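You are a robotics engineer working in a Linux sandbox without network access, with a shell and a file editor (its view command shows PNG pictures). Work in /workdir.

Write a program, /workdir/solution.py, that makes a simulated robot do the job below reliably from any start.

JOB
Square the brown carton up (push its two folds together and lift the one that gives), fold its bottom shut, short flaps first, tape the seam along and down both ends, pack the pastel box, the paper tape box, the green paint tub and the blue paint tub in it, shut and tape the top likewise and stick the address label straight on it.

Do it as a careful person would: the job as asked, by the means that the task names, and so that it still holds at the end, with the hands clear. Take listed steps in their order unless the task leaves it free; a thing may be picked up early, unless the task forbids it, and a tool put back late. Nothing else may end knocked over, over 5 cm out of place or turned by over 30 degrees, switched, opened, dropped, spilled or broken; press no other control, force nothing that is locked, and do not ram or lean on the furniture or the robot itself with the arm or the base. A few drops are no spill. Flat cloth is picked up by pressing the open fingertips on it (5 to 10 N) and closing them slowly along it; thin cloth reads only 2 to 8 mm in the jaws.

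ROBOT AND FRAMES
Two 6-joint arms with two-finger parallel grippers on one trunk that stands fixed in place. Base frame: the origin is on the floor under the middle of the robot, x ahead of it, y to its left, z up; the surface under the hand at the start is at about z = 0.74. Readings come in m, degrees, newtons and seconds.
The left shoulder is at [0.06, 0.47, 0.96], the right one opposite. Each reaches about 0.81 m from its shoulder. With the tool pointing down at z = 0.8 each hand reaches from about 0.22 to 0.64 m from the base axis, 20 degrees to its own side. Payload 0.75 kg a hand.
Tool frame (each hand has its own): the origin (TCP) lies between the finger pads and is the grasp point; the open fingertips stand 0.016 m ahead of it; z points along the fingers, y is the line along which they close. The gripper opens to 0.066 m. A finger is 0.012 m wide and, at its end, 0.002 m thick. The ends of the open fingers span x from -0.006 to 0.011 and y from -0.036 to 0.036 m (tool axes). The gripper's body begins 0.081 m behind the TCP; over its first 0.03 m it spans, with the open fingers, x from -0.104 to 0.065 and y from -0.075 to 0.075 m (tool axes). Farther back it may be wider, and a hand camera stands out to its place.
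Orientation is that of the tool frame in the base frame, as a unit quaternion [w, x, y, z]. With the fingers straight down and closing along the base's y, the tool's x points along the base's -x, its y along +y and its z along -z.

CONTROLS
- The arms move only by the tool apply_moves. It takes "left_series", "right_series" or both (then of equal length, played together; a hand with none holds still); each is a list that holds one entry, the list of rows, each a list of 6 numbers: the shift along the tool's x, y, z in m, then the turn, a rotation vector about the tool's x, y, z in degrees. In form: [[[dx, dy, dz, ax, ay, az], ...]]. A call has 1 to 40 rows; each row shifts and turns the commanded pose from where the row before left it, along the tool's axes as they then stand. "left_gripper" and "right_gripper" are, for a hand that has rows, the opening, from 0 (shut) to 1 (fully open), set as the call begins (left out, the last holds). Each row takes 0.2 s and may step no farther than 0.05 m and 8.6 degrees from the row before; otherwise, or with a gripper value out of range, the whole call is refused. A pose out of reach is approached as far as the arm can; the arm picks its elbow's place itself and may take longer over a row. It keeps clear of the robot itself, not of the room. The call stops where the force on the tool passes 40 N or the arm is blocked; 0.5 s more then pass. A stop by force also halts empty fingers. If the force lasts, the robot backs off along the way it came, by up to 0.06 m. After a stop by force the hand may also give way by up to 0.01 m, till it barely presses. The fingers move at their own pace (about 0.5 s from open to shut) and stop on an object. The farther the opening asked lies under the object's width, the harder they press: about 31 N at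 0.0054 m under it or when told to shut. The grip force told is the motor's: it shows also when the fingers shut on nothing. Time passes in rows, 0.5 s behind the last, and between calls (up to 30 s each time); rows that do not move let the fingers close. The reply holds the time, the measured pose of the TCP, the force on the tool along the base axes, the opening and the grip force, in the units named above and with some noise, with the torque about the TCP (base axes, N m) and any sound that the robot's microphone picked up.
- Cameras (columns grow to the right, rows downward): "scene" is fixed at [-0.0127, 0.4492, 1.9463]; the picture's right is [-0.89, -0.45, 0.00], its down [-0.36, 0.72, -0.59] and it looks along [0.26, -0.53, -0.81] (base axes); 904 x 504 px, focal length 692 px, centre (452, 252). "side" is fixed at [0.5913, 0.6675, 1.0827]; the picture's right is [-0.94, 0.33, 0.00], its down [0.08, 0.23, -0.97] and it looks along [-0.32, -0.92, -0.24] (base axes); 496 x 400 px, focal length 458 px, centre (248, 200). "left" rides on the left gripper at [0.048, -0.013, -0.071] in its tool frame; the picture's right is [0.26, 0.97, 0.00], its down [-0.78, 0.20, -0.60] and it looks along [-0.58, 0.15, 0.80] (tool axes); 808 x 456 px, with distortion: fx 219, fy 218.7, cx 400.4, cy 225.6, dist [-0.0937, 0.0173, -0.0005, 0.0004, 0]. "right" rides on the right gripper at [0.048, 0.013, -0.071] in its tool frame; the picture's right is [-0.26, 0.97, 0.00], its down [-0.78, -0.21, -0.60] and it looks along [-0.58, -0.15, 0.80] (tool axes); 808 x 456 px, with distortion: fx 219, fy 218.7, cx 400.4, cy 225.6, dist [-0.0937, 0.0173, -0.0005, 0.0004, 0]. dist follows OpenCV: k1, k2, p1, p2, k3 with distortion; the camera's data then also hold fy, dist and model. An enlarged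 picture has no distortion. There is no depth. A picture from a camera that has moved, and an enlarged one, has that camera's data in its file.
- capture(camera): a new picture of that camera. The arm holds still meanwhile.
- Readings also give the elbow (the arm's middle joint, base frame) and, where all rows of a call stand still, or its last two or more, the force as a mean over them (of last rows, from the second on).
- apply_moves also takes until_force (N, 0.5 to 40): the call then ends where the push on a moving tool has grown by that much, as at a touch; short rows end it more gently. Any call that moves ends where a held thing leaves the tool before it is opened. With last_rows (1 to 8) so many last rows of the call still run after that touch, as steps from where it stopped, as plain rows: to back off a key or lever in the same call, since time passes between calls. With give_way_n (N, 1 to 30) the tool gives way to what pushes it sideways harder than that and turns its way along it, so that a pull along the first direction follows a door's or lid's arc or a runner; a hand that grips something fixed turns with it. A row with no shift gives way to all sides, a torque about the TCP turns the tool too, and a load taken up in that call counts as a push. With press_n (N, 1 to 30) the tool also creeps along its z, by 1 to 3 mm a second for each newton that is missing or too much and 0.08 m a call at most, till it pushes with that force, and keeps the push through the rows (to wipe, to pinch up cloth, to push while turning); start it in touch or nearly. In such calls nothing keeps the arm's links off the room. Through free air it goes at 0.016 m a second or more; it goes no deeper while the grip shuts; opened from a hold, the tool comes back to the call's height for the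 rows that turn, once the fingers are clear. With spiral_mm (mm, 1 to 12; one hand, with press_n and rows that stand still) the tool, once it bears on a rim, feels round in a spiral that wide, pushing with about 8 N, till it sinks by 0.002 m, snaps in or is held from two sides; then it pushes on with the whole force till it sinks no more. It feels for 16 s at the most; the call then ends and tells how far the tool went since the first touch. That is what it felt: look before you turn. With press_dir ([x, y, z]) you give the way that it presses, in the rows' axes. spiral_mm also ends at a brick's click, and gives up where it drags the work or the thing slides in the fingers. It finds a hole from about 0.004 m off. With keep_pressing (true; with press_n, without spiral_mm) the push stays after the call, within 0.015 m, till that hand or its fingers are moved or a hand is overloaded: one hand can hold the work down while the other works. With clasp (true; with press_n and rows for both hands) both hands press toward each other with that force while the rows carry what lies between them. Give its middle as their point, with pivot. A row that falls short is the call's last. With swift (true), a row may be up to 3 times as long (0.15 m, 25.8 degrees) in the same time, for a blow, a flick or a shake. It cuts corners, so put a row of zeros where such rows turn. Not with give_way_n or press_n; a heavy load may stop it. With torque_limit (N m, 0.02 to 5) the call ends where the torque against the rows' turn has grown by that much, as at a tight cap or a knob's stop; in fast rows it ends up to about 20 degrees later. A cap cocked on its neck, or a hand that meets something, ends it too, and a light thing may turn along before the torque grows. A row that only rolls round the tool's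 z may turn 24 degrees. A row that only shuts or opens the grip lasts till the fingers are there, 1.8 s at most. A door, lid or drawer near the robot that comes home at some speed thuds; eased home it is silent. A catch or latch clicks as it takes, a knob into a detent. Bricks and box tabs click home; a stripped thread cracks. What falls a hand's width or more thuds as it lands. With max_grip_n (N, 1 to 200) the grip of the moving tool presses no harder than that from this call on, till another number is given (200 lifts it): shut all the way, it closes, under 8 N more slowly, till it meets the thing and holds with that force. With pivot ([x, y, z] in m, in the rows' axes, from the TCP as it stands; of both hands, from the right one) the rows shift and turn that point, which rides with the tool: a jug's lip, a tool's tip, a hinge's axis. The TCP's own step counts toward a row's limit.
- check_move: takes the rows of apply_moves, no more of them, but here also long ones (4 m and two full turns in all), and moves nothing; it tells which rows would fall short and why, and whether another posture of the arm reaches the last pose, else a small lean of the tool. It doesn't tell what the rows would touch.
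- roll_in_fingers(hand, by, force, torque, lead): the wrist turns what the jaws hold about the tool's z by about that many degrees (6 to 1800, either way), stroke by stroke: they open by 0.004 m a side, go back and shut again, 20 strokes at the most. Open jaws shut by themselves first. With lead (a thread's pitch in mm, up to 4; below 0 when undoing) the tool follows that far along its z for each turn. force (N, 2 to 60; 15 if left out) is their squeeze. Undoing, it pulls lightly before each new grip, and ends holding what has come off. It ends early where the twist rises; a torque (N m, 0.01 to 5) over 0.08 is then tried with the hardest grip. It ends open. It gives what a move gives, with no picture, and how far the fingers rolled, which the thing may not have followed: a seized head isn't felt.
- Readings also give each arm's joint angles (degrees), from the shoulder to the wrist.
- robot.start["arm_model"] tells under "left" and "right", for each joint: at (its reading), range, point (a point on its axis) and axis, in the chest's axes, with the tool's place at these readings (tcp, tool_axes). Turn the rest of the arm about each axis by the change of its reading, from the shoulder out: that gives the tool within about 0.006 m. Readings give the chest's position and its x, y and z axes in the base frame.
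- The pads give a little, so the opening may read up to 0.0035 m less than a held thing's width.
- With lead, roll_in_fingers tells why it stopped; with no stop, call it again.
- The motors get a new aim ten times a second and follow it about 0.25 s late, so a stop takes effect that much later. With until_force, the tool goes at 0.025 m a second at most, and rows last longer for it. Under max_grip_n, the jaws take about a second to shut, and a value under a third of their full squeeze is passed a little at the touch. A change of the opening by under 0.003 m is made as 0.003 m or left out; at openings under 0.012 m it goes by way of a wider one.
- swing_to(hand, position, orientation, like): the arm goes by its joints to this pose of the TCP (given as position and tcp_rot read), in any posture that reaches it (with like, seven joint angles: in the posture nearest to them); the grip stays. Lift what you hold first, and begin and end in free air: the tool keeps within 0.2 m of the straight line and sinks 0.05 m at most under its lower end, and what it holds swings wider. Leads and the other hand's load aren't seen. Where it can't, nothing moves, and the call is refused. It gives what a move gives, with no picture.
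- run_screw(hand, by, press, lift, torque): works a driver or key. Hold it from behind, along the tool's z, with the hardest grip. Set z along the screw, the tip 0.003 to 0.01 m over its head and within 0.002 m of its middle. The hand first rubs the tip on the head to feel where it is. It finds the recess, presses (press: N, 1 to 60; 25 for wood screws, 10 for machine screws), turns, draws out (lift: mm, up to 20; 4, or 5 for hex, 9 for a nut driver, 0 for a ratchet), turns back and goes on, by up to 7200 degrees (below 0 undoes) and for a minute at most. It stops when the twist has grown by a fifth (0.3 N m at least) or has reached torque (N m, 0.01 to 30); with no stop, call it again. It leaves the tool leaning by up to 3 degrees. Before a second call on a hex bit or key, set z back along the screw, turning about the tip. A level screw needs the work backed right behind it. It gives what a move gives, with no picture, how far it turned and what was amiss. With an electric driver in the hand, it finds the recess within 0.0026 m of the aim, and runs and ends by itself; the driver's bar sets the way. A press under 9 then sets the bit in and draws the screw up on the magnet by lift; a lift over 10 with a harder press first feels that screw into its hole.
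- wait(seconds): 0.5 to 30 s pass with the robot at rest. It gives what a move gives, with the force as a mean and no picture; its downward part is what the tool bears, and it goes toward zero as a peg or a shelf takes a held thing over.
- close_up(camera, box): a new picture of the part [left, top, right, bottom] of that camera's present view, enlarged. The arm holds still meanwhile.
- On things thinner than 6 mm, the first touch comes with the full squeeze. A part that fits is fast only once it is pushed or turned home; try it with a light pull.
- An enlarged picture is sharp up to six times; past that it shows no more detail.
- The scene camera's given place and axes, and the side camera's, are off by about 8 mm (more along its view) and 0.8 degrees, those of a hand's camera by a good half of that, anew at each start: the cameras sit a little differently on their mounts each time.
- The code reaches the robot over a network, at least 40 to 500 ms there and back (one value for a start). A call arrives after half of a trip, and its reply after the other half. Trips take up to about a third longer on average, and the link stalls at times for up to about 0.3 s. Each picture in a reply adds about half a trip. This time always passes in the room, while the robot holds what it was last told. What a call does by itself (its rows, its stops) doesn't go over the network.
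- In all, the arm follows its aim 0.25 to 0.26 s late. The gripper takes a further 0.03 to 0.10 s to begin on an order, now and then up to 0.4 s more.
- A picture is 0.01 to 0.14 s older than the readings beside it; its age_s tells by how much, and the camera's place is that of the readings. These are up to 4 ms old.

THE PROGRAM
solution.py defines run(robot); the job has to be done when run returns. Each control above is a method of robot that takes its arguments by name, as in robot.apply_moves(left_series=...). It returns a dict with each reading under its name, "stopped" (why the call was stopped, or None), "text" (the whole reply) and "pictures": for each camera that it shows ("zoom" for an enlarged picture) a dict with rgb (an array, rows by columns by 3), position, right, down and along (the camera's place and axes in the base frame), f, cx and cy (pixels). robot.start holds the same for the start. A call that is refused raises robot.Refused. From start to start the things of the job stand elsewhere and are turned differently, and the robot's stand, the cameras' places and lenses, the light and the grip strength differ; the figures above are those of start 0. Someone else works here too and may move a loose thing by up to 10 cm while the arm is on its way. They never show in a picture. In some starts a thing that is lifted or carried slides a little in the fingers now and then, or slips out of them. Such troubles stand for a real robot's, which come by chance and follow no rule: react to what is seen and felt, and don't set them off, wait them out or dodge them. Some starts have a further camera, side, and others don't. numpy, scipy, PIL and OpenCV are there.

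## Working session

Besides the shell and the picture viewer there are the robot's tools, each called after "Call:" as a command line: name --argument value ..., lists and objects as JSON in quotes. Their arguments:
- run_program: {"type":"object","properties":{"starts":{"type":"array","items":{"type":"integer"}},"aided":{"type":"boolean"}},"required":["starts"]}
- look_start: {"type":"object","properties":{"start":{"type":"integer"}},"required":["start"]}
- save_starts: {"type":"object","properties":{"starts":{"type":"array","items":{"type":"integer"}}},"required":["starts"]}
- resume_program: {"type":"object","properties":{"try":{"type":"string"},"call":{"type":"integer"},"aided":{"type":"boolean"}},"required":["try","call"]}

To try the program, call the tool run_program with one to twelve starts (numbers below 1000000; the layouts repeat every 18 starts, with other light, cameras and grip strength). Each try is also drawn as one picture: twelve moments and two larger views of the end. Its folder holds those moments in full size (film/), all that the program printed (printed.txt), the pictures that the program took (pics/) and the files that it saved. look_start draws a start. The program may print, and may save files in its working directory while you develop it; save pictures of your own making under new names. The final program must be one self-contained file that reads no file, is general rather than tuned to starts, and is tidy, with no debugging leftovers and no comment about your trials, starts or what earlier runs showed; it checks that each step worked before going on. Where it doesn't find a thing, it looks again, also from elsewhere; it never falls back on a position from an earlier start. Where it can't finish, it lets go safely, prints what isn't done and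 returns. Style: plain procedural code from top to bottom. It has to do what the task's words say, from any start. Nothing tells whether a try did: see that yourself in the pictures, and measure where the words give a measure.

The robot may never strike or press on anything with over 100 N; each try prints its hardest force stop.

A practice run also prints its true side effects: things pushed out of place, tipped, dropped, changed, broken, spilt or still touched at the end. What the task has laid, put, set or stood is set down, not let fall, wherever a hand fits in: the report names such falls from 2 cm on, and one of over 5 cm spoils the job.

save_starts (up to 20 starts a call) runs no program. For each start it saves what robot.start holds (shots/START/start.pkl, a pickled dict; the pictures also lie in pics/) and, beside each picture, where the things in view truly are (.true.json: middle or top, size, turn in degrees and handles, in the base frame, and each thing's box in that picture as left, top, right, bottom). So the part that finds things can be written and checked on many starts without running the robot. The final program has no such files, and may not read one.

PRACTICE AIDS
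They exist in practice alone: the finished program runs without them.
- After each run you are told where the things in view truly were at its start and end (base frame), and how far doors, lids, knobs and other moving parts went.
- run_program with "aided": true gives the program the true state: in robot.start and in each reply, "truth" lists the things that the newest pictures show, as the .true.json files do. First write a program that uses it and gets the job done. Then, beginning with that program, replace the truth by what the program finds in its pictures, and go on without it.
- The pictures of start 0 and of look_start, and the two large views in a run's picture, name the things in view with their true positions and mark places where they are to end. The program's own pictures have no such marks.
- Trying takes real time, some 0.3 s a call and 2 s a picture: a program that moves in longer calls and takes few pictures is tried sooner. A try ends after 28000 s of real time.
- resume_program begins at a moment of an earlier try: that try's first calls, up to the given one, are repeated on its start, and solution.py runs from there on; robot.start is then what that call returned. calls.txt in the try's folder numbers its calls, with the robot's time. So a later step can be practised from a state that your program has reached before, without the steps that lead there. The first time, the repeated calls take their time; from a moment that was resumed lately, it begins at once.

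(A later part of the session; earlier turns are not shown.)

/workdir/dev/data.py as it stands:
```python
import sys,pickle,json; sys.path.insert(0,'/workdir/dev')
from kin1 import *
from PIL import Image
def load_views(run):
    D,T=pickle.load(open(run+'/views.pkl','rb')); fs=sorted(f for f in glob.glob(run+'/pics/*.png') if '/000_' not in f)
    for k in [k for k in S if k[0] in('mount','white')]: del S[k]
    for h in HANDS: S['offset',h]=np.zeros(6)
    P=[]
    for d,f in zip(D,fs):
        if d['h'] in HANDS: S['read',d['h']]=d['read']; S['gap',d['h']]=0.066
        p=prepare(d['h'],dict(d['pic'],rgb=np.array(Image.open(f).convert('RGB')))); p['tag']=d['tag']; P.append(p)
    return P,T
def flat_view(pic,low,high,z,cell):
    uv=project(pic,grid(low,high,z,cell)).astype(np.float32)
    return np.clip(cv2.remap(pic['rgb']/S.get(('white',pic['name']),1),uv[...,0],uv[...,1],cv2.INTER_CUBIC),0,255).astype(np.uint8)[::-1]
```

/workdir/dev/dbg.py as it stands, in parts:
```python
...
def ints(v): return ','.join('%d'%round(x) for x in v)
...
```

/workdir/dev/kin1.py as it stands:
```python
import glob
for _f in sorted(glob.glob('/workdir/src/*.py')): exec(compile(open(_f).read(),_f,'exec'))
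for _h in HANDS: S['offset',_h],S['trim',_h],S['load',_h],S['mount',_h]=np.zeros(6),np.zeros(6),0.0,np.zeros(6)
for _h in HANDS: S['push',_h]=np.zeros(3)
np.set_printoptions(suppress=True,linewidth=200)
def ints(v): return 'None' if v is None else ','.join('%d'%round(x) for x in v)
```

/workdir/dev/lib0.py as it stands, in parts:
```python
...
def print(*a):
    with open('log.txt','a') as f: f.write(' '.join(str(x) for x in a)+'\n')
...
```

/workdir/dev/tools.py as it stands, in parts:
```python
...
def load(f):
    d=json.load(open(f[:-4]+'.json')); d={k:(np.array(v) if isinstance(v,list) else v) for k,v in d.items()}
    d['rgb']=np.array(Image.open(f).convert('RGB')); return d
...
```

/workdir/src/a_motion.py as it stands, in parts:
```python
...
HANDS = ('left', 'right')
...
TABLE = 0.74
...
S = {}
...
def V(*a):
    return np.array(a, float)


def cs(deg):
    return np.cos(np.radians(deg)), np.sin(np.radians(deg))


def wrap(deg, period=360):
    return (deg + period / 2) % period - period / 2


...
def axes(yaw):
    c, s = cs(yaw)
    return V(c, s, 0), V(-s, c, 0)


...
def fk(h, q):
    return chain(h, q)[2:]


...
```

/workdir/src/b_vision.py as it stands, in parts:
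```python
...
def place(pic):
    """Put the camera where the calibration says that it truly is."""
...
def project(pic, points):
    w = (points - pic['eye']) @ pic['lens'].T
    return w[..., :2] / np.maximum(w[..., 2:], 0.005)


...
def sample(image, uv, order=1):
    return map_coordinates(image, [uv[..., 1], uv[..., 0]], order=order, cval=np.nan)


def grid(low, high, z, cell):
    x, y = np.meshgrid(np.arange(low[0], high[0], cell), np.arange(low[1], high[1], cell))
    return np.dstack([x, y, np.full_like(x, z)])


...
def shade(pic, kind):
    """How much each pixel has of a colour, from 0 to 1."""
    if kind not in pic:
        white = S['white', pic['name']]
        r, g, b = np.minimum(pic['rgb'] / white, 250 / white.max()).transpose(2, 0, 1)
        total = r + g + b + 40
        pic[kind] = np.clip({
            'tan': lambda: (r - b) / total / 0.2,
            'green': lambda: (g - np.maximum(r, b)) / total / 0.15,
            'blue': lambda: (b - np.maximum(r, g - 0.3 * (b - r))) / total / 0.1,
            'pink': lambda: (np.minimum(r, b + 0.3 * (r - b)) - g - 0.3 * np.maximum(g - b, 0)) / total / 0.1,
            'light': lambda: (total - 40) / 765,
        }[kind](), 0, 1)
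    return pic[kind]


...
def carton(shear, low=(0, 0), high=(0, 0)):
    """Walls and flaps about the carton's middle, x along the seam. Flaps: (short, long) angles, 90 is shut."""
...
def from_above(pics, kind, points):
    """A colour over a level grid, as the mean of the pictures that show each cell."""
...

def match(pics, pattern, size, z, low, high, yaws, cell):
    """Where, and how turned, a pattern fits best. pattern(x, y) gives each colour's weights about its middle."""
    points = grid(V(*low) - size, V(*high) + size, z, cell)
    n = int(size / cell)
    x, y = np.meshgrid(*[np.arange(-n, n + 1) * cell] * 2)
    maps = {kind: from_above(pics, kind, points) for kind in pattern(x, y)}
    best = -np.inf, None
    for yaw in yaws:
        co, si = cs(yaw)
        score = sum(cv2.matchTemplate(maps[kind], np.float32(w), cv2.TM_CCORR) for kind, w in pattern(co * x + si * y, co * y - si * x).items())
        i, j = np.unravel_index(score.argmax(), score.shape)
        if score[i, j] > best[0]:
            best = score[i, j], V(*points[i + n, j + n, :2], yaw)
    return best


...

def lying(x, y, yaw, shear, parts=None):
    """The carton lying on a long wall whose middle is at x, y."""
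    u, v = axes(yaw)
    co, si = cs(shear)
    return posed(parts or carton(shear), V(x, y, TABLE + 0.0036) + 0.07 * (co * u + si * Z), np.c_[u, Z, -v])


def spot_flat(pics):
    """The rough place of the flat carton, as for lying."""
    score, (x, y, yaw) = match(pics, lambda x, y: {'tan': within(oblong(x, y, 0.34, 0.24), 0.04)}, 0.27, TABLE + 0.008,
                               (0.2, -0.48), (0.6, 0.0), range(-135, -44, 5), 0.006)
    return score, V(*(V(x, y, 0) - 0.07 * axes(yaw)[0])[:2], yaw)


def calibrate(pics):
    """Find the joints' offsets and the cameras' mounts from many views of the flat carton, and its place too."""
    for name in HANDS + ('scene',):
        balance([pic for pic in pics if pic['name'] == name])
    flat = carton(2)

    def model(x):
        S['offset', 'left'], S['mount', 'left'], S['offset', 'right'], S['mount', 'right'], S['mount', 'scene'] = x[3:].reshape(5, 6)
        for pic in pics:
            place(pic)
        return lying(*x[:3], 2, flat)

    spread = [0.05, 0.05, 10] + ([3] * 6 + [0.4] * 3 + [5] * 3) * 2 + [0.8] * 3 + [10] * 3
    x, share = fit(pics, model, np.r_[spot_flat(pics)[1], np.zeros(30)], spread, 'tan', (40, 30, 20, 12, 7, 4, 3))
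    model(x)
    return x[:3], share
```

```bash
cd /workdir; python3 - <<'E'
s=open('src/b_vision.py').read()
a=s.index('def match('); b=s.index('def lying(')
s=s[:a]+'''def match(pics, name, base, low, high, yaws, cell):
    """How well, where and how turned a thing's top fits best, when it stands at the height base."""
    pattern, size, height = TOPS[name]
    points = grid(V(*low) - size, V(*high) + size, base + height, cell)
    n = int(size / cell)
    x, y = np.meshgrid(*[np.arange(-n, n + 1) * cell] * 2)
    maps = {kind: from_above(pics, kind, points) for kind, _, _ in pattern(x, y)}
    best = -1, None
    for yaw in yaws:
        co, si = cs(yaw)
        scores = []
        for kind, inside, beside in pattern(co * x + si * y, co * y - si * x):
            inside = np.clip(0.5 - inside / cell, 0, 1)
            beside = np.clip(0.5 - beside / cell, 0, 1) * (1 - inside)
            scores.append(cv2.matchTemplate(maps[kind], np.float32(inside / inside.sum() - beside / beside.sum()), cv2.TM_CCORR))
        score = np.prod(np.maximum(scores, 0), 0) ** (1 / len(scores))
        i, j = np.unravel_index(score.argmax(), score.shape)
        if score[i, j] > best[0]:
            best = score[i, j], V(*points[i + n, j + n, :2], yaw)
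    return best


def oblong(x, y, length, width):
    """The distance from an oblong's outline, below zero inside."""
    return np.maximum(np.abs(x) - length / 2, np.abs(y) - width / 2)


def patch(kind, distance, rim):
    """A shape that has more of a colour than the rim round it."""
    return kind, distance, distance - rim


def pastel_top(x, y):
    bars = lambda first, count: oblong(x + 0.038 - 0.0095 * (first + count / 2), y + 0.009, 0.0095 * count, 0.026)
    return [patch('tan', bars(0, 3), 0.008), patch('green', bars(3, 1), 0.008), patch('blue', bars(4, 3), 0.008)]


def gun_top(x, y):
    roll, handle = np.hypot(x - 0.037, y - 0.010), oblong(x + 0.088, y + 0.015, 0.13, 0.022)
    return [patch('tan', np.abs(roll - 0.0455) - 0.0075, 0.01), patch('blue', roll - 0.037, 0.012), patch('blue', handle, 0.012)]


def label_top(x, y):
    paper, feeder = oblong(x, y - 0.016, 0.06, 0.058), oblong(x, y - 0.03, 0.1, 0.086)
    return [('light', paper, feeder), ('light', oblong(np.abs(x) - 0.04, y + 0.023, 0.016, 0.007), oblong(np.abs(x) - 0.04, y + 0.016, 0.016, 0.021))]


TOPS = {
    'flat carton': (lambda x, y: [patch('tan', oblong(x - 0.07, y, 0.34, 0.24), 0.04)], 0.33, 0.008),
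    'pastel box': (pastel_top, 0.056, 0.02),
    'paper tape box': (lambda x, y: [patch('pink', oblong(x, y, 0.085, 0.048), 0.008)], 0.06, 0.03),
    'green paint tub': (lambda x, y: [patch('green', np.hypot(x, y) - 0.022, 0.008)], 0.032, 0.041),
    'blue paint tub': (lambda x, y: [patch('blue', np.hypot(x, y) - 0.022, 0.008)], 0.032, 0.041),
    'tape gun': (gun_top, 0.17, 0.05),
    'address label': (label_top, 0.09, 0.075),
}


'''+s[b:]
a=s.index('def spot_flat('); b=s.index('def calibrate(')
s=s[:a]+s[b:]
s=s.replace("np.r_[spot_flat(pics)[1], np.zeros(30)]","np.r_[rough, np.zeros(30)]").replace("    flat = carton(2)\n","    flat = carton(2)\n    rough = match(pics, 'flat carton', TABLE, (0.2, -0.4), (0.6, 0.05), range(-135, -44, 5), 0.006)[1]\n")
open('src/b_vision.py','w').write(s)
E
cat > dev/t7.py <<'E'
from data import *
import time
for run in sorted(glob.glob('/workdir/runs/071_*')):
    P,T=load_views(run); S.update(pickle.load(open(run+'/calib.pkl','rb')))
    for p in P: place(p)
    print(run[-7:])
    for n in ('pastel box','paper tape box','green paint tub','blue paint tub','address label','tape gun'):
        t=T[n if n!='tape gun' else 'blue tape gun']; yaws={'pas':range(0,360,10),'pap':range(0,180,10),'gre':[0],'blu':[0],'add':range(-150,-29,6),'tap':range(-30,61,5)}[n[:3]]
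        per=360 if n[:3]!='pap' else 180
        err=lambda r:'%.2f (%5.1f %5.1f %5.1f)'%(r[0],*(1000*(r[1][:2]-t['centre'][:2])),0 if len(yaws)==1 else wrap(r[1][2]-t['yaw'],per))
        lo,hi=((0.17,-0.3),(0.68,0.3)) if n!='tape gun' else ((0.25,-0.7),(0.6,-0.3))
        o=[]; t0=time.time()
        for tags in (('scene',),('scene','goods','rest'),('scene','goods','rest','cal')):
            o.append(err(match([p for p in P if p['tag'] in tags],n,TABLE,lo,hi,yaws,0.003)))
        t1=time.time(); C=[p for p in P if p['tag']==(n if n!='tape gun' else 'gun')]
        if C:
            c=V(*t['centre'][:2]); r=match(C,n,TABLE,c-0.12,c+0.12,yaws,0.003); o.append(err(r))
            r=match(C,n,TABLE,r[1][:2]-0.008,r[1][:2]+0.008,r[1][2]+np.arange(-8,9) if len(yaws)>1 else [0],0.001); o.append(err(r))
        print('  ',n[:6],' | '.join(o),'%.1f %.1f'%(t1-t0,time.time()-t1))
E
python3 dev/t7.py
```

```text
_start0
   pastel 0.17 ( -6.0  -3.0   8.0) | 0.35 ( -3.0  -3.0  -2.0) | 0.29 ( -3.0  -3.0  -2.0) | 0.31 ( -5.0  -5.0  -2.0) | 0.33 ( -5.0  -4.0   0.0) 0.6 0.1
   paper  0.14 (-24.0  13.0  26.0) | 0.17 (-33.0 -17.0  86.0) | 0.15 (-36.0 -11.0 -84.0) | 0.27 ( -6.0  -3.0  -4.0) | 0.31 ( -5.0  -3.0   0.0) 0.2 0.0
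   green  0.45 ( -4.0  -1.0   0.0) | 0.57 ( -4.0  -1.0   0.0) | 0.47 ( -4.0  -1.0   0.0) | 0.62 ( -5.0  -2.0   0.0) | 0.66 ( -6.0  -1.0   0.0) 0.0 0.0
   blue p 0.27 (-15.0   6.0   0.0) | 0.42 ( -3.0  -3.0   0.0) | 0.41 ( -3.0  -3.0   0.0) | 0.63 ( -5.0  -2.0   0.0) | 0.65 ( -6.0  -1.0   0.0) 0.0 0.0
   addres 0.24 ( -1.0  -6.0   0.0) | 0.29 ( -1.0  -3.0   0.0) | 0.24 ( -1.0  -6.0   0.0) | 0.18 (  0.0  -9.0   0.0) | 0.21 (  1.0  -8.0  -1.0) 0.3 0.1
   tape g 0.40 (-10.0  -3.0  -4.0) | 0.47 (-10.0  -3.0  -4.0) | 0.38 (-10.0   0.0 -14.0) | 0.43 (-11.0  -2.0  -4.0) | 0.44 (-10.0  -2.0  -3.0) 0.2 0.3
_start1
   pastel 0.26 ( -3.0   0.0  -5.0) | 0.33 ( -6.0   3.0  -5.0) | 0.31 ( -6.0   3.0  -5.0) | 0.37 ( -8.0   1.0  -5.0) | 0.39 ( -7.0   1.0  -2.0) 0.5 0.1
   paper  0.22 (-25.0   5.0  -4.0) | 0.17 (-25.0  11.0  -4.0) | 0.17 (-19.0 -49.0  16.0) | 0.30 ( -9.0   0.0  -4.0) | 0.35 (-10.0   1.0   1.0) 0.1 0.0
   green  0.51 ( -3.0  -1.0   0.0) | 0.57 ( -6.0  -1.0   0.0) | 0.52 ( -6.0  -1.0   0.0) | 0.66 ( -8.0   1.0   0.0) | 0.69 ( -9.0   0.0   0.0) 0.0 0.0
   blue p 0.40 ( -6.0   3.0   0.0) | 0.58 ( -6.0   3.0   0.0) | 0.37 ( -6.0   3.0   0.0) | 0.60 ( -8.0   4.0   0.0) | 0.63 ( -8.0   3.0   0.0) 0.0 0.0
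   addres 0.26 (-46.0 224.0  -7.0) | 0.30 ( -1.0   5.0  -1.0) | 0.22 ( -1.0   2.0  -1.0) | 0.27 (  0.0   3.0  -1.0) | 0.32 (  0.0   3.0   1.0) 0.2 0.1
   tape g 0.47 (  0.0  -1.0  -3.0) | 0.43 (  0.0   5.0  -3.0) | 0.37 (  0.0   2.0  -3.0) | 0.33 (  4.0   1.0   7.0) | 0.35 (  3.0   1.0   5.0) 0.2 0.3
_start2
   pastel 0.36 ( -3.0   3.0   7.0) | 0.35 ( -3.0   3.0  -3.0) | 0.28 ( -3.0   3.0  -3.0) | 0.40 ( -2.0   4.0  -3.0) | 0.42 ( -3.0   3.0   0.0) 0.5 0.1
   paper  0.13 ( 23.0  20.0 -89.0) | 0.18 (-13.0 -31.0   1.0) | 0.19 (-13.0 -28.0   1.0) | 0.28 ( -3.0   3.0   1.0) | 0.31 ( -4.0   4.0   0.0) 0.1 0.0
   green  0.36 (  2.0   3.0   0.0) | 0.50 ( -4.0   3.0   0.0) | 0.54 ( -4.0   0.0   0.0) | 0.66 ( -5.0   4.0   0.0) | 0.70 ( -4.0   3.0   0.0) 0.0 0.0
   blue p 0.18 ( -3.0   6.0   0.0) | 0.38 ( -3.0   3.0   0.0) | 0.45 ( -6.0   3.0   0.0) | 0.61 ( -5.0   4.0   0.0) | 0.63 ( -4.0   5.0   0.0) 0.0 0.0
   addres 0.27 (-26.0 127.0 -11.0) | 0.30 (  1.0   7.0   1.0) | 0.24 (  1.0   7.0   1.0) | 0.22 ( 99.0 -114.0 -71.0) | 0.24 (100.0 -112.0 -71.0) 0.2 0.1
   tape g 0.47 ( -4.0   1.0  -2.0) | 0.50 ( -1.0   1.0  -2.0) | 0.39 (  2.0   1.0  -7.0) | 0.51 (  4.0   4.0   3.0) | 0.57 (  3.0   3.0   1.0) 0.2 0.3
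_start3
   pastel 0.18 ( -6.0  -2.0   4.0) | 0.25 ( -6.0   1.0  -6.0) | 0.17 ( -6.0  -2.0  -6.0) | 0.32 ( -5.0   1.0  -6.0) | 0.34 ( -6.0   2.0  -2.0) 0.5 0.1
   paper  0.29 ( 12.0   8.0   2.0) | 0.22 (-36.0 -25.0   2.0) | 0.23 (-36.0 -28.0   2.0) | 0.28 ( -9.0   3.0   2.0) | 0.31 ( -8.0   2.0  -1.0) 0.1 0.0
   green  0.43 ( 23.0  16.0   0.0) | 0.40 ( -7.0   1.0   0.0) | 0.34 ( -7.0   1.0   0.0) | 0.59 ( -5.0   4.0   0.0) | 0.64 ( -6.0   3.0   0.0) 0.0 0.0
   blue p 0.31 ( 25.0  13.0   0.0) | 0.18 ( -8.0  -2.0   0.0) | 0.24 ( -8.0 -26.0   0.0) | 0.57 ( -8.0   4.0   0.0) | 0.59 ( -7.0   3.0   0.0) 0.0 0.0
   addres 0.25 (  0.0  -6.0  -1.0) | 0.25 (  0.0  -3.0  -1.0) | 0.19 (  0.0  -3.0  -1.0) | 0.31 (  0.0   0.0  -1.0) | 0.34 ( -1.0  -1.0   0.0) 0.2 0.1
   tape g 0.47 ( -9.0   0.0  -5.0) | 0.50 ( -6.0   0.0  -5.0) | 0.40 ( -6.0   0.0  -5.0) | 0.24 ( -5.0  -2.0   5.0) | 0.25 ( -6.0  -2.0   3.0) 0.2 0.3
_start5
   pastel 0.36 (  8.0  -2.0   2.0) | 0.33 (  2.0  -2.0   2.0) | 0.27 (  2.0  -2.0   2.0) | 0.21 (  4.0  -5.0  -8.0) | 0.23 (  3.0  -5.0  -4.0) 0.4 0.1
   paper  0.24 ( 36.0  23.0  -8.0) | 0.14 ( -3.0 -46.0   2.0) | 0.14 (-21.0 -34.0 -58.0) | 0.10 (-12.0  -6.0 -28.0) | 0.11 (-14.0  -6.0 -32.0) 0.1 0.0
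   green  0.60 ( 12.0  -3.0   0.0) | 0.30 ( 12.0  -3.0   0.0) | 0.23 (  3.0  -6.0   0.0) | 0.50 (  1.0  -5.0   0.0) | 0.53 (  2.0  -5.0   0.0) 0.0 0.0
   blue p 0.53 ( 10.0  -6.0   0.0) | 0.15 ( -2.0 -21.0   0.0) | 0.16 ( -8.0 -24.0   0.0) | 0.24 (  1.0  -5.0   0.0) | 0.26 ( -0.0  -5.0   0.0) 0.0 0.0
   addres 0.32 ( 11.0  -7.0  -2.0) | 0.21 (  8.0  -7.0  -2.0) | 0.14 (  8.0  -7.0  -2.0) | 0.22 (  9.0  -6.0  -2.0) | 0.25 (  8.0  -6.0   0.0) 0.2 0.1
   tape g 0.49 ( -8.0  -7.0  -4.0) | 0.46 ( -5.0  -4.0  -4.0) | 0.40 ( -5.0  -4.0  -9.0) | 0.49 ( -2.0  -5.0   1.0) | 0.51 ( -3.0  -6.0   1.0) 0.2 0.3
_start8
   pastel 0.45 ( -2.0  -1.0   3.0) | 0.40 ( -2.0  -1.0   3.0) | 0.28 ( -2.0  -1.0   3.0) | 0.38 ( -2.0  -2.0  -7.0) | 0.41 ( -3.0  -1.0  -1.0) 0.5 0.1
   paper  0.21 ( 14.0   8.0  -3.0) | 0.14 ( 14.0  20.0 -83.0) | 0.15 (-10.0 -31.0 -13.0) | 0.27 ( -6.0  -0.0  -3.0) | 0.30 ( -4.0   0.0   0.0) 0.1 0.0
   green  0.57 (  4.0   1.0   0.0) | 0.46 ( -2.0   1.0   0.0) | 0.38 ( -2.0  -2.0   0.0) | 0.57 ( -5.0   1.0   0.0) | 0.60 ( -4.0   0.0   0.0) 0.0 0.0
   blue p 0.53 ( -2.0   0.0   0.0) | 0.56 ( -2.0   0.0   0.0) | 0.38 ( -2.0   0.0   0.0) | 0.57 ( -2.0  -2.0   0.0) | 0.60 ( -2.0  -1.0   0.0) 0.0 0.0
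   addres 0.29 (  1.0  -6.0   1.0) | 0.30 (  1.0  -6.0   1.0) | 0.24 (  1.0  -3.0   1.0) | 0.32 (  3.0  -3.0   1.0) | 0.34 (  2.0  -4.0   0.0) 0.2 0.1
   tape g 0.46 ( -4.0  -4.0  -1.0) | 0.48 ( -1.0  -4.0  -1.0) | 0.41 ( -1.0  -4.0  -6.0) | 0.44 ( -2.0  -5.0   4.0) | 0.48 ( -2.0  -4.0   2.0) 0.2 0.3
```

```bash
cd /workdir; cat > dev/t8.py <<'E'
from data import *
for run in sorted(glob.glob('/workdir/runs/071_*')):
    P,T=load_views(run); S.update(pickle.load(open(run+'/calib.pkl','rb')))
    for p in P: place(p)
    o=[]
    for n,off,z in (('paper tape box',(0.015,0.017),0.77),('green paint tub',(0,0),0.781),('blue paint tub',(0,0),0.781)):
        t=T[n]; u,v=axes(t['yaw']); c=V(*t['centre'][:2],z)+off[0]*u+off[1]*v+V(-0.004,0,0)
        for p in [p for p in P if p['tag'] in(n,'scene')]:
            rgb=np.array([sample(p['rgb'][...,k],project(p,c[None]))[0] for k in range(3)]); w=S['white',p['name']]
            o.append(ints(rgb))
    print(run[-2:],' | '.join(o),S['white','left'].round(2),S['white','scene'].round(2))
rows=[]
for h in HANDS:
  row=[]
  for run in sorted(glob.glob('/workdir/runs/071_*')):
    P,T=load_views(run); S.update(pickle.load(open(run+'/calib.pkl','rb')))
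    C=[p for p in P if p['name']==h]; ims=[]
    for p in C:
        place(p); t,R=fk(h,p['q']+S['offset',h]); a,b=np.meshgrid(np.arange(-0.025,0.025,0.0002),np.arange(-0.045,0.045,0.0002))
        uv=np.float32(project(p,t+np.dstack([a,b,0*a+0.016])@R.T)); ims.append(cv2.remap(p['rgb'],uv,None,cv2.INTER_CUBIC))
    im=np.clip(np.percentile(ims,80,axis=0),0,255).astype(np.uint8).copy()
    for y in (-0.036,-0.033,0.033,0.036): cv2.line(im,(int(0.019/0.0002),int((y+0.045)/0.0002)),(int(0.036/0.0002),int((y+0.045)/0.0002)),(255,0,0))
    row.append(im)
  rows.append(np.hstack(row))
Image.fromarray(np.vstack(rows)).save('/workdir/pics/a.png')
E
python3 dev/t8.py
```

```text
t0 253,250,254 | 254,217,230 | 176,254,147 | 159,230,118 | 168,248,255 | 125,189,221 [1.04 1.   0.96] [0.98 1.01 1.01]
t1 233,239,249 | 251,213,239 | 151,235,135 | 148,245,119 | 151,214,253 | 129,207,255 [1.   1.   0.99] [0.97 1.01 1.02]
t2 252,243,252 | 229,162,196 | 175,254,145 | 121,211,97 | 171,243,254 | 84,151,219 [1.   1.01 1.  ] [0.99 1.   1.01]
t3 247,215,238 | 251,197,225 | 186,254,138 | 169,255,122 | 157,236,255 | 138,217,255 [1.04 1.01 0.95] [1.03 1.01 0.96]
t5 242,184,218 | 255,251,255 | 150,243,107 | 173,254,128 | 130,209,249 | 147,244,255 [1.03 1.01 0.96] [1.02 1.01 0.97]
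t8 224,208,228 | 253,227,246 | 126,219,105 | 164,255,135 | 87,169,229 | 106,183,234 [0.99 1.02 0.99] [0.95 1.02 1.03]
```

View /workdir/pics/a.png

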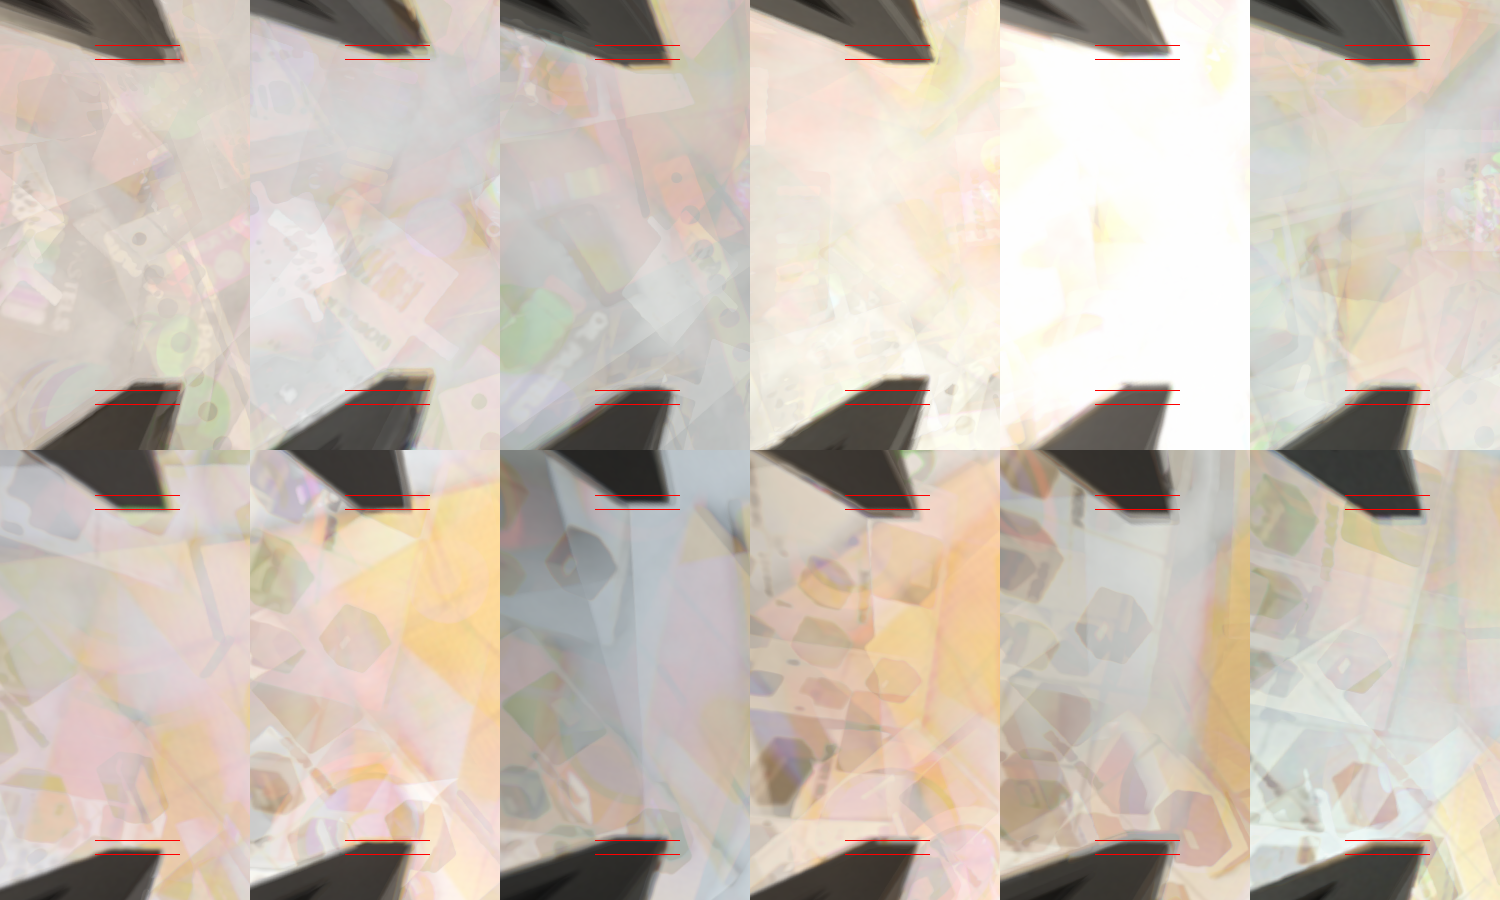

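```bash
cd /workdir; python3 - <<'E'
s=open('src/b_vision.py').read()
s=s.replace("""(b - np.maximum(r, g - 0.3 * (b - r))) / total / 0.1,""","""(b - r - np.maximum(g - b, 0)) / total / 0.1,""")
s=s.replace("""(np.minimum(r, b + 0.3 * (r - b)) - g - 0.3 * np.maximum(g - b, 0)) / total / 0.1,""","""(np.minimum(r, b) - g) / total / 0.03 - 0.1,""")
a=s.index('def label_top('); b=s.index('TOPS = ')
s=s[:a]+'''def label_top(x, y):
    paper, feeder = oblong(x, y, 0.06, 0.09), oblong(x, y - 0.04, 0.116, 0.106)
    return [('light', np.maximum(paper, feeder), np.maximum(feeder, paper - 0.02)),
            ('light', np.maximum(-feeder, feeder - 0.012), np.maximum(feeder, -paper))]


'''+s[b:]
s=s.replace("(label_top, 0.09, 0.075)","(label_top, 0.125, 0.075)")
open('src/b_vision.py','w').write(s)
E
python3 dev/t7.py | grep -v -e green -e 'tape g' -e pastel | cut -c1-150; python3 - <<'E'
import json,glob,numpy as np
for s in range(18):
    T={}
    for f in glob.glob('/workdir/shots/%d/pics/*.true.json'%s):
        d=json.load(open(f)); d=d if isinstance(d,list) else d.get('things',d.get('truth'))
        for t in d: T[t['name']]=t
    G=[t for n,t in T.items() if n in('pastel box','paper tape box','green paint tub','blue paint tub')]
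    o=[]
    for n,t in T.items():
        if 'carton' in n or t in G or 'label' in n or 'gun' in n or 'centre' not in t: continue
        d=min(np.hypot(g['centre'][0]-t['centre'][0],g['centre'][1]-t['centre'][1]) for g in G)
        o.append((round(d*1000),n[:22],[round(1000*c) for c in t['centre'][:2]],t.get('foot_top_z',[0,0])[1]))
    print(s,sorted(o)[:2],'maxtop',max([k[3] for k in o] or [0]))
E
```

```text
_start0
   paper  0.20 (-18.0   7.0   6.0) | 0.25 (-33.0 -14.0  86.0) | 0.25 (-21.0 -26.0  -4.0) | 0.39 ( -6.0  -3.0  -4.0) | 0.45 ( -5.0  -3.0   0.0) 0.2 0.0
   blue p 0.48 ( -3.0  -3.0   0.0) | 0.58 ( -3.0  -3.0   0.0) | 0.56 ( -3.0  -3.0   0.0) | 0.63 ( -5.0  -2.0   0.0) | 0.64 ( -5.0  -1.0   0.0) 0.0 0.0
   addres 0.19 (-12.0   7.0  60.0) | 0.18 ( -3.0  -5.0   0.0) | 0.13 ( -3.0  -5.0   0.0) | 0.16 ( -5.0  -5.0   0.0) | 0.16 ( -4.0  -5.0  -1.0) 0.3 0.1
_start1
   paper  0.32 (-25.0   5.0  -4.0) | 0.25 (-28.0   5.0  -4.0) | 0.24 (-22.0 -28.0  16.0) | 0.36 ( -9.0   0.0  -4.0) | 0.40 (-10.0   1.0   1.0) 0.1 0.0
   blue p 0.45 ( -6.0   3.0   0.0) | 0.59 ( -6.0   3.0   0.0) | 0.50 ( -6.0   0.0   0.0) | 0.59 ( -8.0   4.0   0.0) | 0.62 ( -8.0   3.0   0.0) 0.0 0.0
   addres 0.20 (-51.0 228.0 -25.0) | 0.18 ( -3.0   3.0  -1.0) | 0.11 ( -3.0   3.0   5.0) | 0.24 (-50.0 -119.0 -43.0) | 0.24 (-47.0 -118.0 -47.0) 0.3 0
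_start2
   paper  0.24 ( 29.0   8.0 -89.0) | 0.30 (-16.0 -25.0  -9.0) | 0.30 (-13.0 -25.0   1.0) | 0.33 ( -3.0   3.0   1.0) | 0.35 ( -4.0   4.0   0.0) 0.1 0.0
   blue p 0.56 ( -3.0   3.0   0.0) | 0.54 ( -3.0   3.0   0.0) | 0.55 ( -3.0   3.0   0.0) | 0.60 ( -5.0   4.0   0.0) | 0.63 ( -3.0   4.0   0.0) 0.0 0.0
   addres 0.21 (-22.0 122.0   1.0) | 0.16 (  2.0   5.0  -5.0) | 0.12 (  5.0   8.0 -11.0) | 0.18 ( -2.0   4.0   1.0) | 0.19 ( -2.0   5.0   1.0) 0.3 0.1
_start3
   paper  0.45 ( 12.0   8.0   2.0) | 0.28 (-36.0 -25.0   2.0) | 0.28 (-33.0 -25.0   2.0) | 0.37 ( -6.0  -0.0   2.0) | 0.43 ( -7.0   1.0  -1.0) 0.1 0.0
   blue p 0.42 ( -2.0  -2.0   0.0) | 0.53 ( -5.0  -2.0   0.0) | 0.46 ( -5.0  -2.0   0.0) | 0.59 ( -8.0   4.0   0.0) | 0.61 ( -7.0   3.0   0.0) 0.0 0.0
   addres 0.20 (-35.0  79.0  41.0) | 0.13 ( -2.0  -2.0  -1.0) | 0.12 (-71.0 -110.0  83.0) | 0.21 (-41.0 -83.0   5.0) | 0.21 (-41.0 -81.0   2.0) 0.2 0.
_start5
   paper  0.32 ( 39.0 -10.0 -88.0) | 0.17 ( -6.0 -22.0   2.0) | 0.19 (-24.0 -31.0 -58.0) | 0.20 (-12.0  -6.0 -38.0) | 0.21 (-13.0  -6.0 -34.0) 0.1 0.0
   blue p 0.53 ( 10.0  -6.0   0.0) | 0.37 (  4.0  -6.0   0.0) | 0.34 (  4.0  -6.0   0.0) | 0.60 (  1.0  -5.0   0.0) | 0.61 (  1.0  -5.0   0.0) 0.0 0.0
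   addres 0.20 ( 24.0   3.0  52.0) | 0.12 (  6.0 -12.0  -2.0) | 0.11 (-120.0  30.0 -14.0) | 0.17 (  4.0  -5.0  -2.0) | 0.18 (  2.0  -6.0   0.0) 0.2 0.
_start8
   paper  0.29 ( 23.0  -1.0  17.0) | 0.24 ( 11.0 -16.0  -3.0) | 0.23 ( -7.0 -31.0  -3.0) | 0.34 ( -3.0  -0.0  -3.0) | 0.37 ( -4.0   0.0   0.0) 0.1 0.0
   blue p 0.52 ( -2.0   0.0   0.0) | 0.56 ( -2.0   0.0   0.0) | 0.46 ( -2.0   0.0   0.0) | 0.57 ( -2.0  -2.0   0.0) | 0.59 ( -2.0  -1.0   0.0) 0.0 0.0
   addres 0.19 ( -1.0  -5.0   1.0) | 0.12 ( -1.0  -2.0   1.0) | 0.12 (-133.0  -5.0  -5.0) | 0.19 ( 97.0 112.0   1.0) | 0.19 ( 96.0 112.0   1.0) 0.2 0.
0 [(121, 'green brush pen cap', [267, 190], 0.786), (133, 'pillar knob', [472, 200], 0.774)] maxtop 0.786
1 [] maxtop 0
2 [(139, 'green brush pen cap', [317, 340], 0.786)] maxtop 0.786
3 [(193, 'green brush pen cap', [267, 340], 0.786)] maxtop 0.786
4 [(78, 'green brush pen cap', [267, 240], 0.786), (118, 'orange brush pen cap', [267, 280], 0.786)] maxtop 0.786
5 [(138, 'pillar knob', [472, 350], 0.774), (172, 'green brush pen cap', [267, 340], 0.786)] maxtop 0.786
6 [(133, 'pillar knob', [472, 300], 0.774), (156, 'green brush pen cap', [267, 290], 0.786)] maxtop 0.786
7 [] maxtop 0
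8 [] maxtop 0
9 [(216, 'green brush pen cap', [317, 340], 0.786)] maxtop 0.786
10 [(92, 'green brush pen cap', [267, 290], 0.786), (132, 'orange brush pen cap', [267, 330], 0.786)] maxtop 0.815
11 [(173, 'green brush pen cap', [217, 190], 0.786)] maxtop 0.786
12 [] maxtop 0
13 [(141, 'green brush pen cap', [217, 290], 0.786)] maxtop 0.786
14 [(75, 'green brush pen cap', [317, 240], 0.786)] maxtop 0.786
15 [(117, 'green brush pen cap', [217, 240], 0.786), (169, 'pillar knob', [422, 250], 0.774)] maxtop 0.815
16 [] maxtop 0
17 [(130, 'pillar knob', [472, 250], 0.774), (165, 'green brush pen cap', [267, 240], 0.786)] maxtop 0.786
```

```bash
cd /workdir; python3 - <<'E'
s=open('src/b_vision.py').read()
a=s.index('def label_top('); b=s.index('TOPS = ')
s=s[:a]+'''def label_top(x, y):
    sides = [('light', oblong(x - s * 0.018, y - 0.016, 0.024, 0.058), oblong(x - s * 0.041, y - 0.03, 0.022, 0.086)) for s in (-1, 1)]
    return sides + [('light', oblong(x, y - 0.033, 0.06, 0.024), oblong(x, y - 0.062, 0.06, 0.034)),
                    ('light', oblong(np.abs(x) - 0.038, y + 0.018, 0.016, 0.01), oblong(np.abs(x) - 0.038, y + 0.003, 0.016, 0.02))]


'''+s[b:]
s=s.replace("(label_top, 0.125, 0.075)","(label_top, 0.095, 0.075)")
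open('src/b_vision.py','w').write(s)
E
python3 dev/t7.py | grep -e addr | cut -c1-150
cat > dev/t9.py <<'E'
from data import *
row=[]
for run in sorted(glob.glob('/workdir/runs/071_*')):
    P,T=load_views(run); S.update(pickle.load(open(run+'/calib.pkl','rb')))
    p=place([p for p in P if p['tag']=='paper tape box'][0]); c=V(*T['paper tape box']['centre'][:2])
    g=grid(c-0.07,c+0.07,0.77,0.0006); m=from_above([p],'pink',g)[::-1]*1.3
    row.append(np.vstack([flat_view(p,c-0.07,c+0.07,0.77,0.0006)[:230,:230],np.uint8(np.clip(np.dstack([m]*3),0,1)*255)[:230,:230]]))
Image.fromarray(np.hstack(row)).save('/workdir/pics/a.png')
E
python3 dev/t9.py
```

```text
   addres 0.25 ( -6.0  -5.0   0.0) | 0.31 ( -6.0  -5.0   0.0) | 0.27 ( -6.0  -5.0   0.0) | 0.22 ( -5.0  -8.0   0.0) | 0.22 ( -5.0  -7.0  -1.0) 0.5 0.2
   addres 0.27 (-54.0 228.0 -13.0) | 0.33 ( -6.0   3.0  -1.0) | 0.26 ( -6.0   3.0  -1.0) | 0.28 ( -5.0   4.0  -1.0) | 0.31 ( -6.0   2.0   1.0) 0.4 0.2
   addres 0.31 (-34.0 122.0 -17.0) | 0.33 ( -4.0   5.0   1.0) | 0.28 ( -4.0   5.0   1.0) | 0.21 (-11.0   1.0  13.0) | 0.21 (-10.0   0.0  13.0) 0.4 0.2
   addres 0.27 (115.0 -77.0  83.0) | 0.28 ( -5.0  -2.0  -1.0) | 0.21 ( -5.0  -2.0  -1.0) | 0.33 ( -8.0   1.0  -1.0) | 0.34 ( -7.0   1.0   0.0) 0.4 0.2
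   addres 0.36 (  6.0  -6.0  -2.0) | 0.26 (  3.0  -6.0  -2.0) | 0.17 (  3.0  -6.0  -2.0) | 0.22 (  4.0  -5.0  -2.0) | 0.24 (  3.0  -6.0   0.0) 0.4 0.2
   addres 0.32 ( -4.0  -2.0   1.0) | 0.34 ( -4.0  -2.0   1.0) | 0.28 ( -4.0  -2.0   1.0) | 0.33 ( -2.0  -2.0   1.0) | 0.34 ( -2.0   0.0   0.0) 0.4 0.2
```

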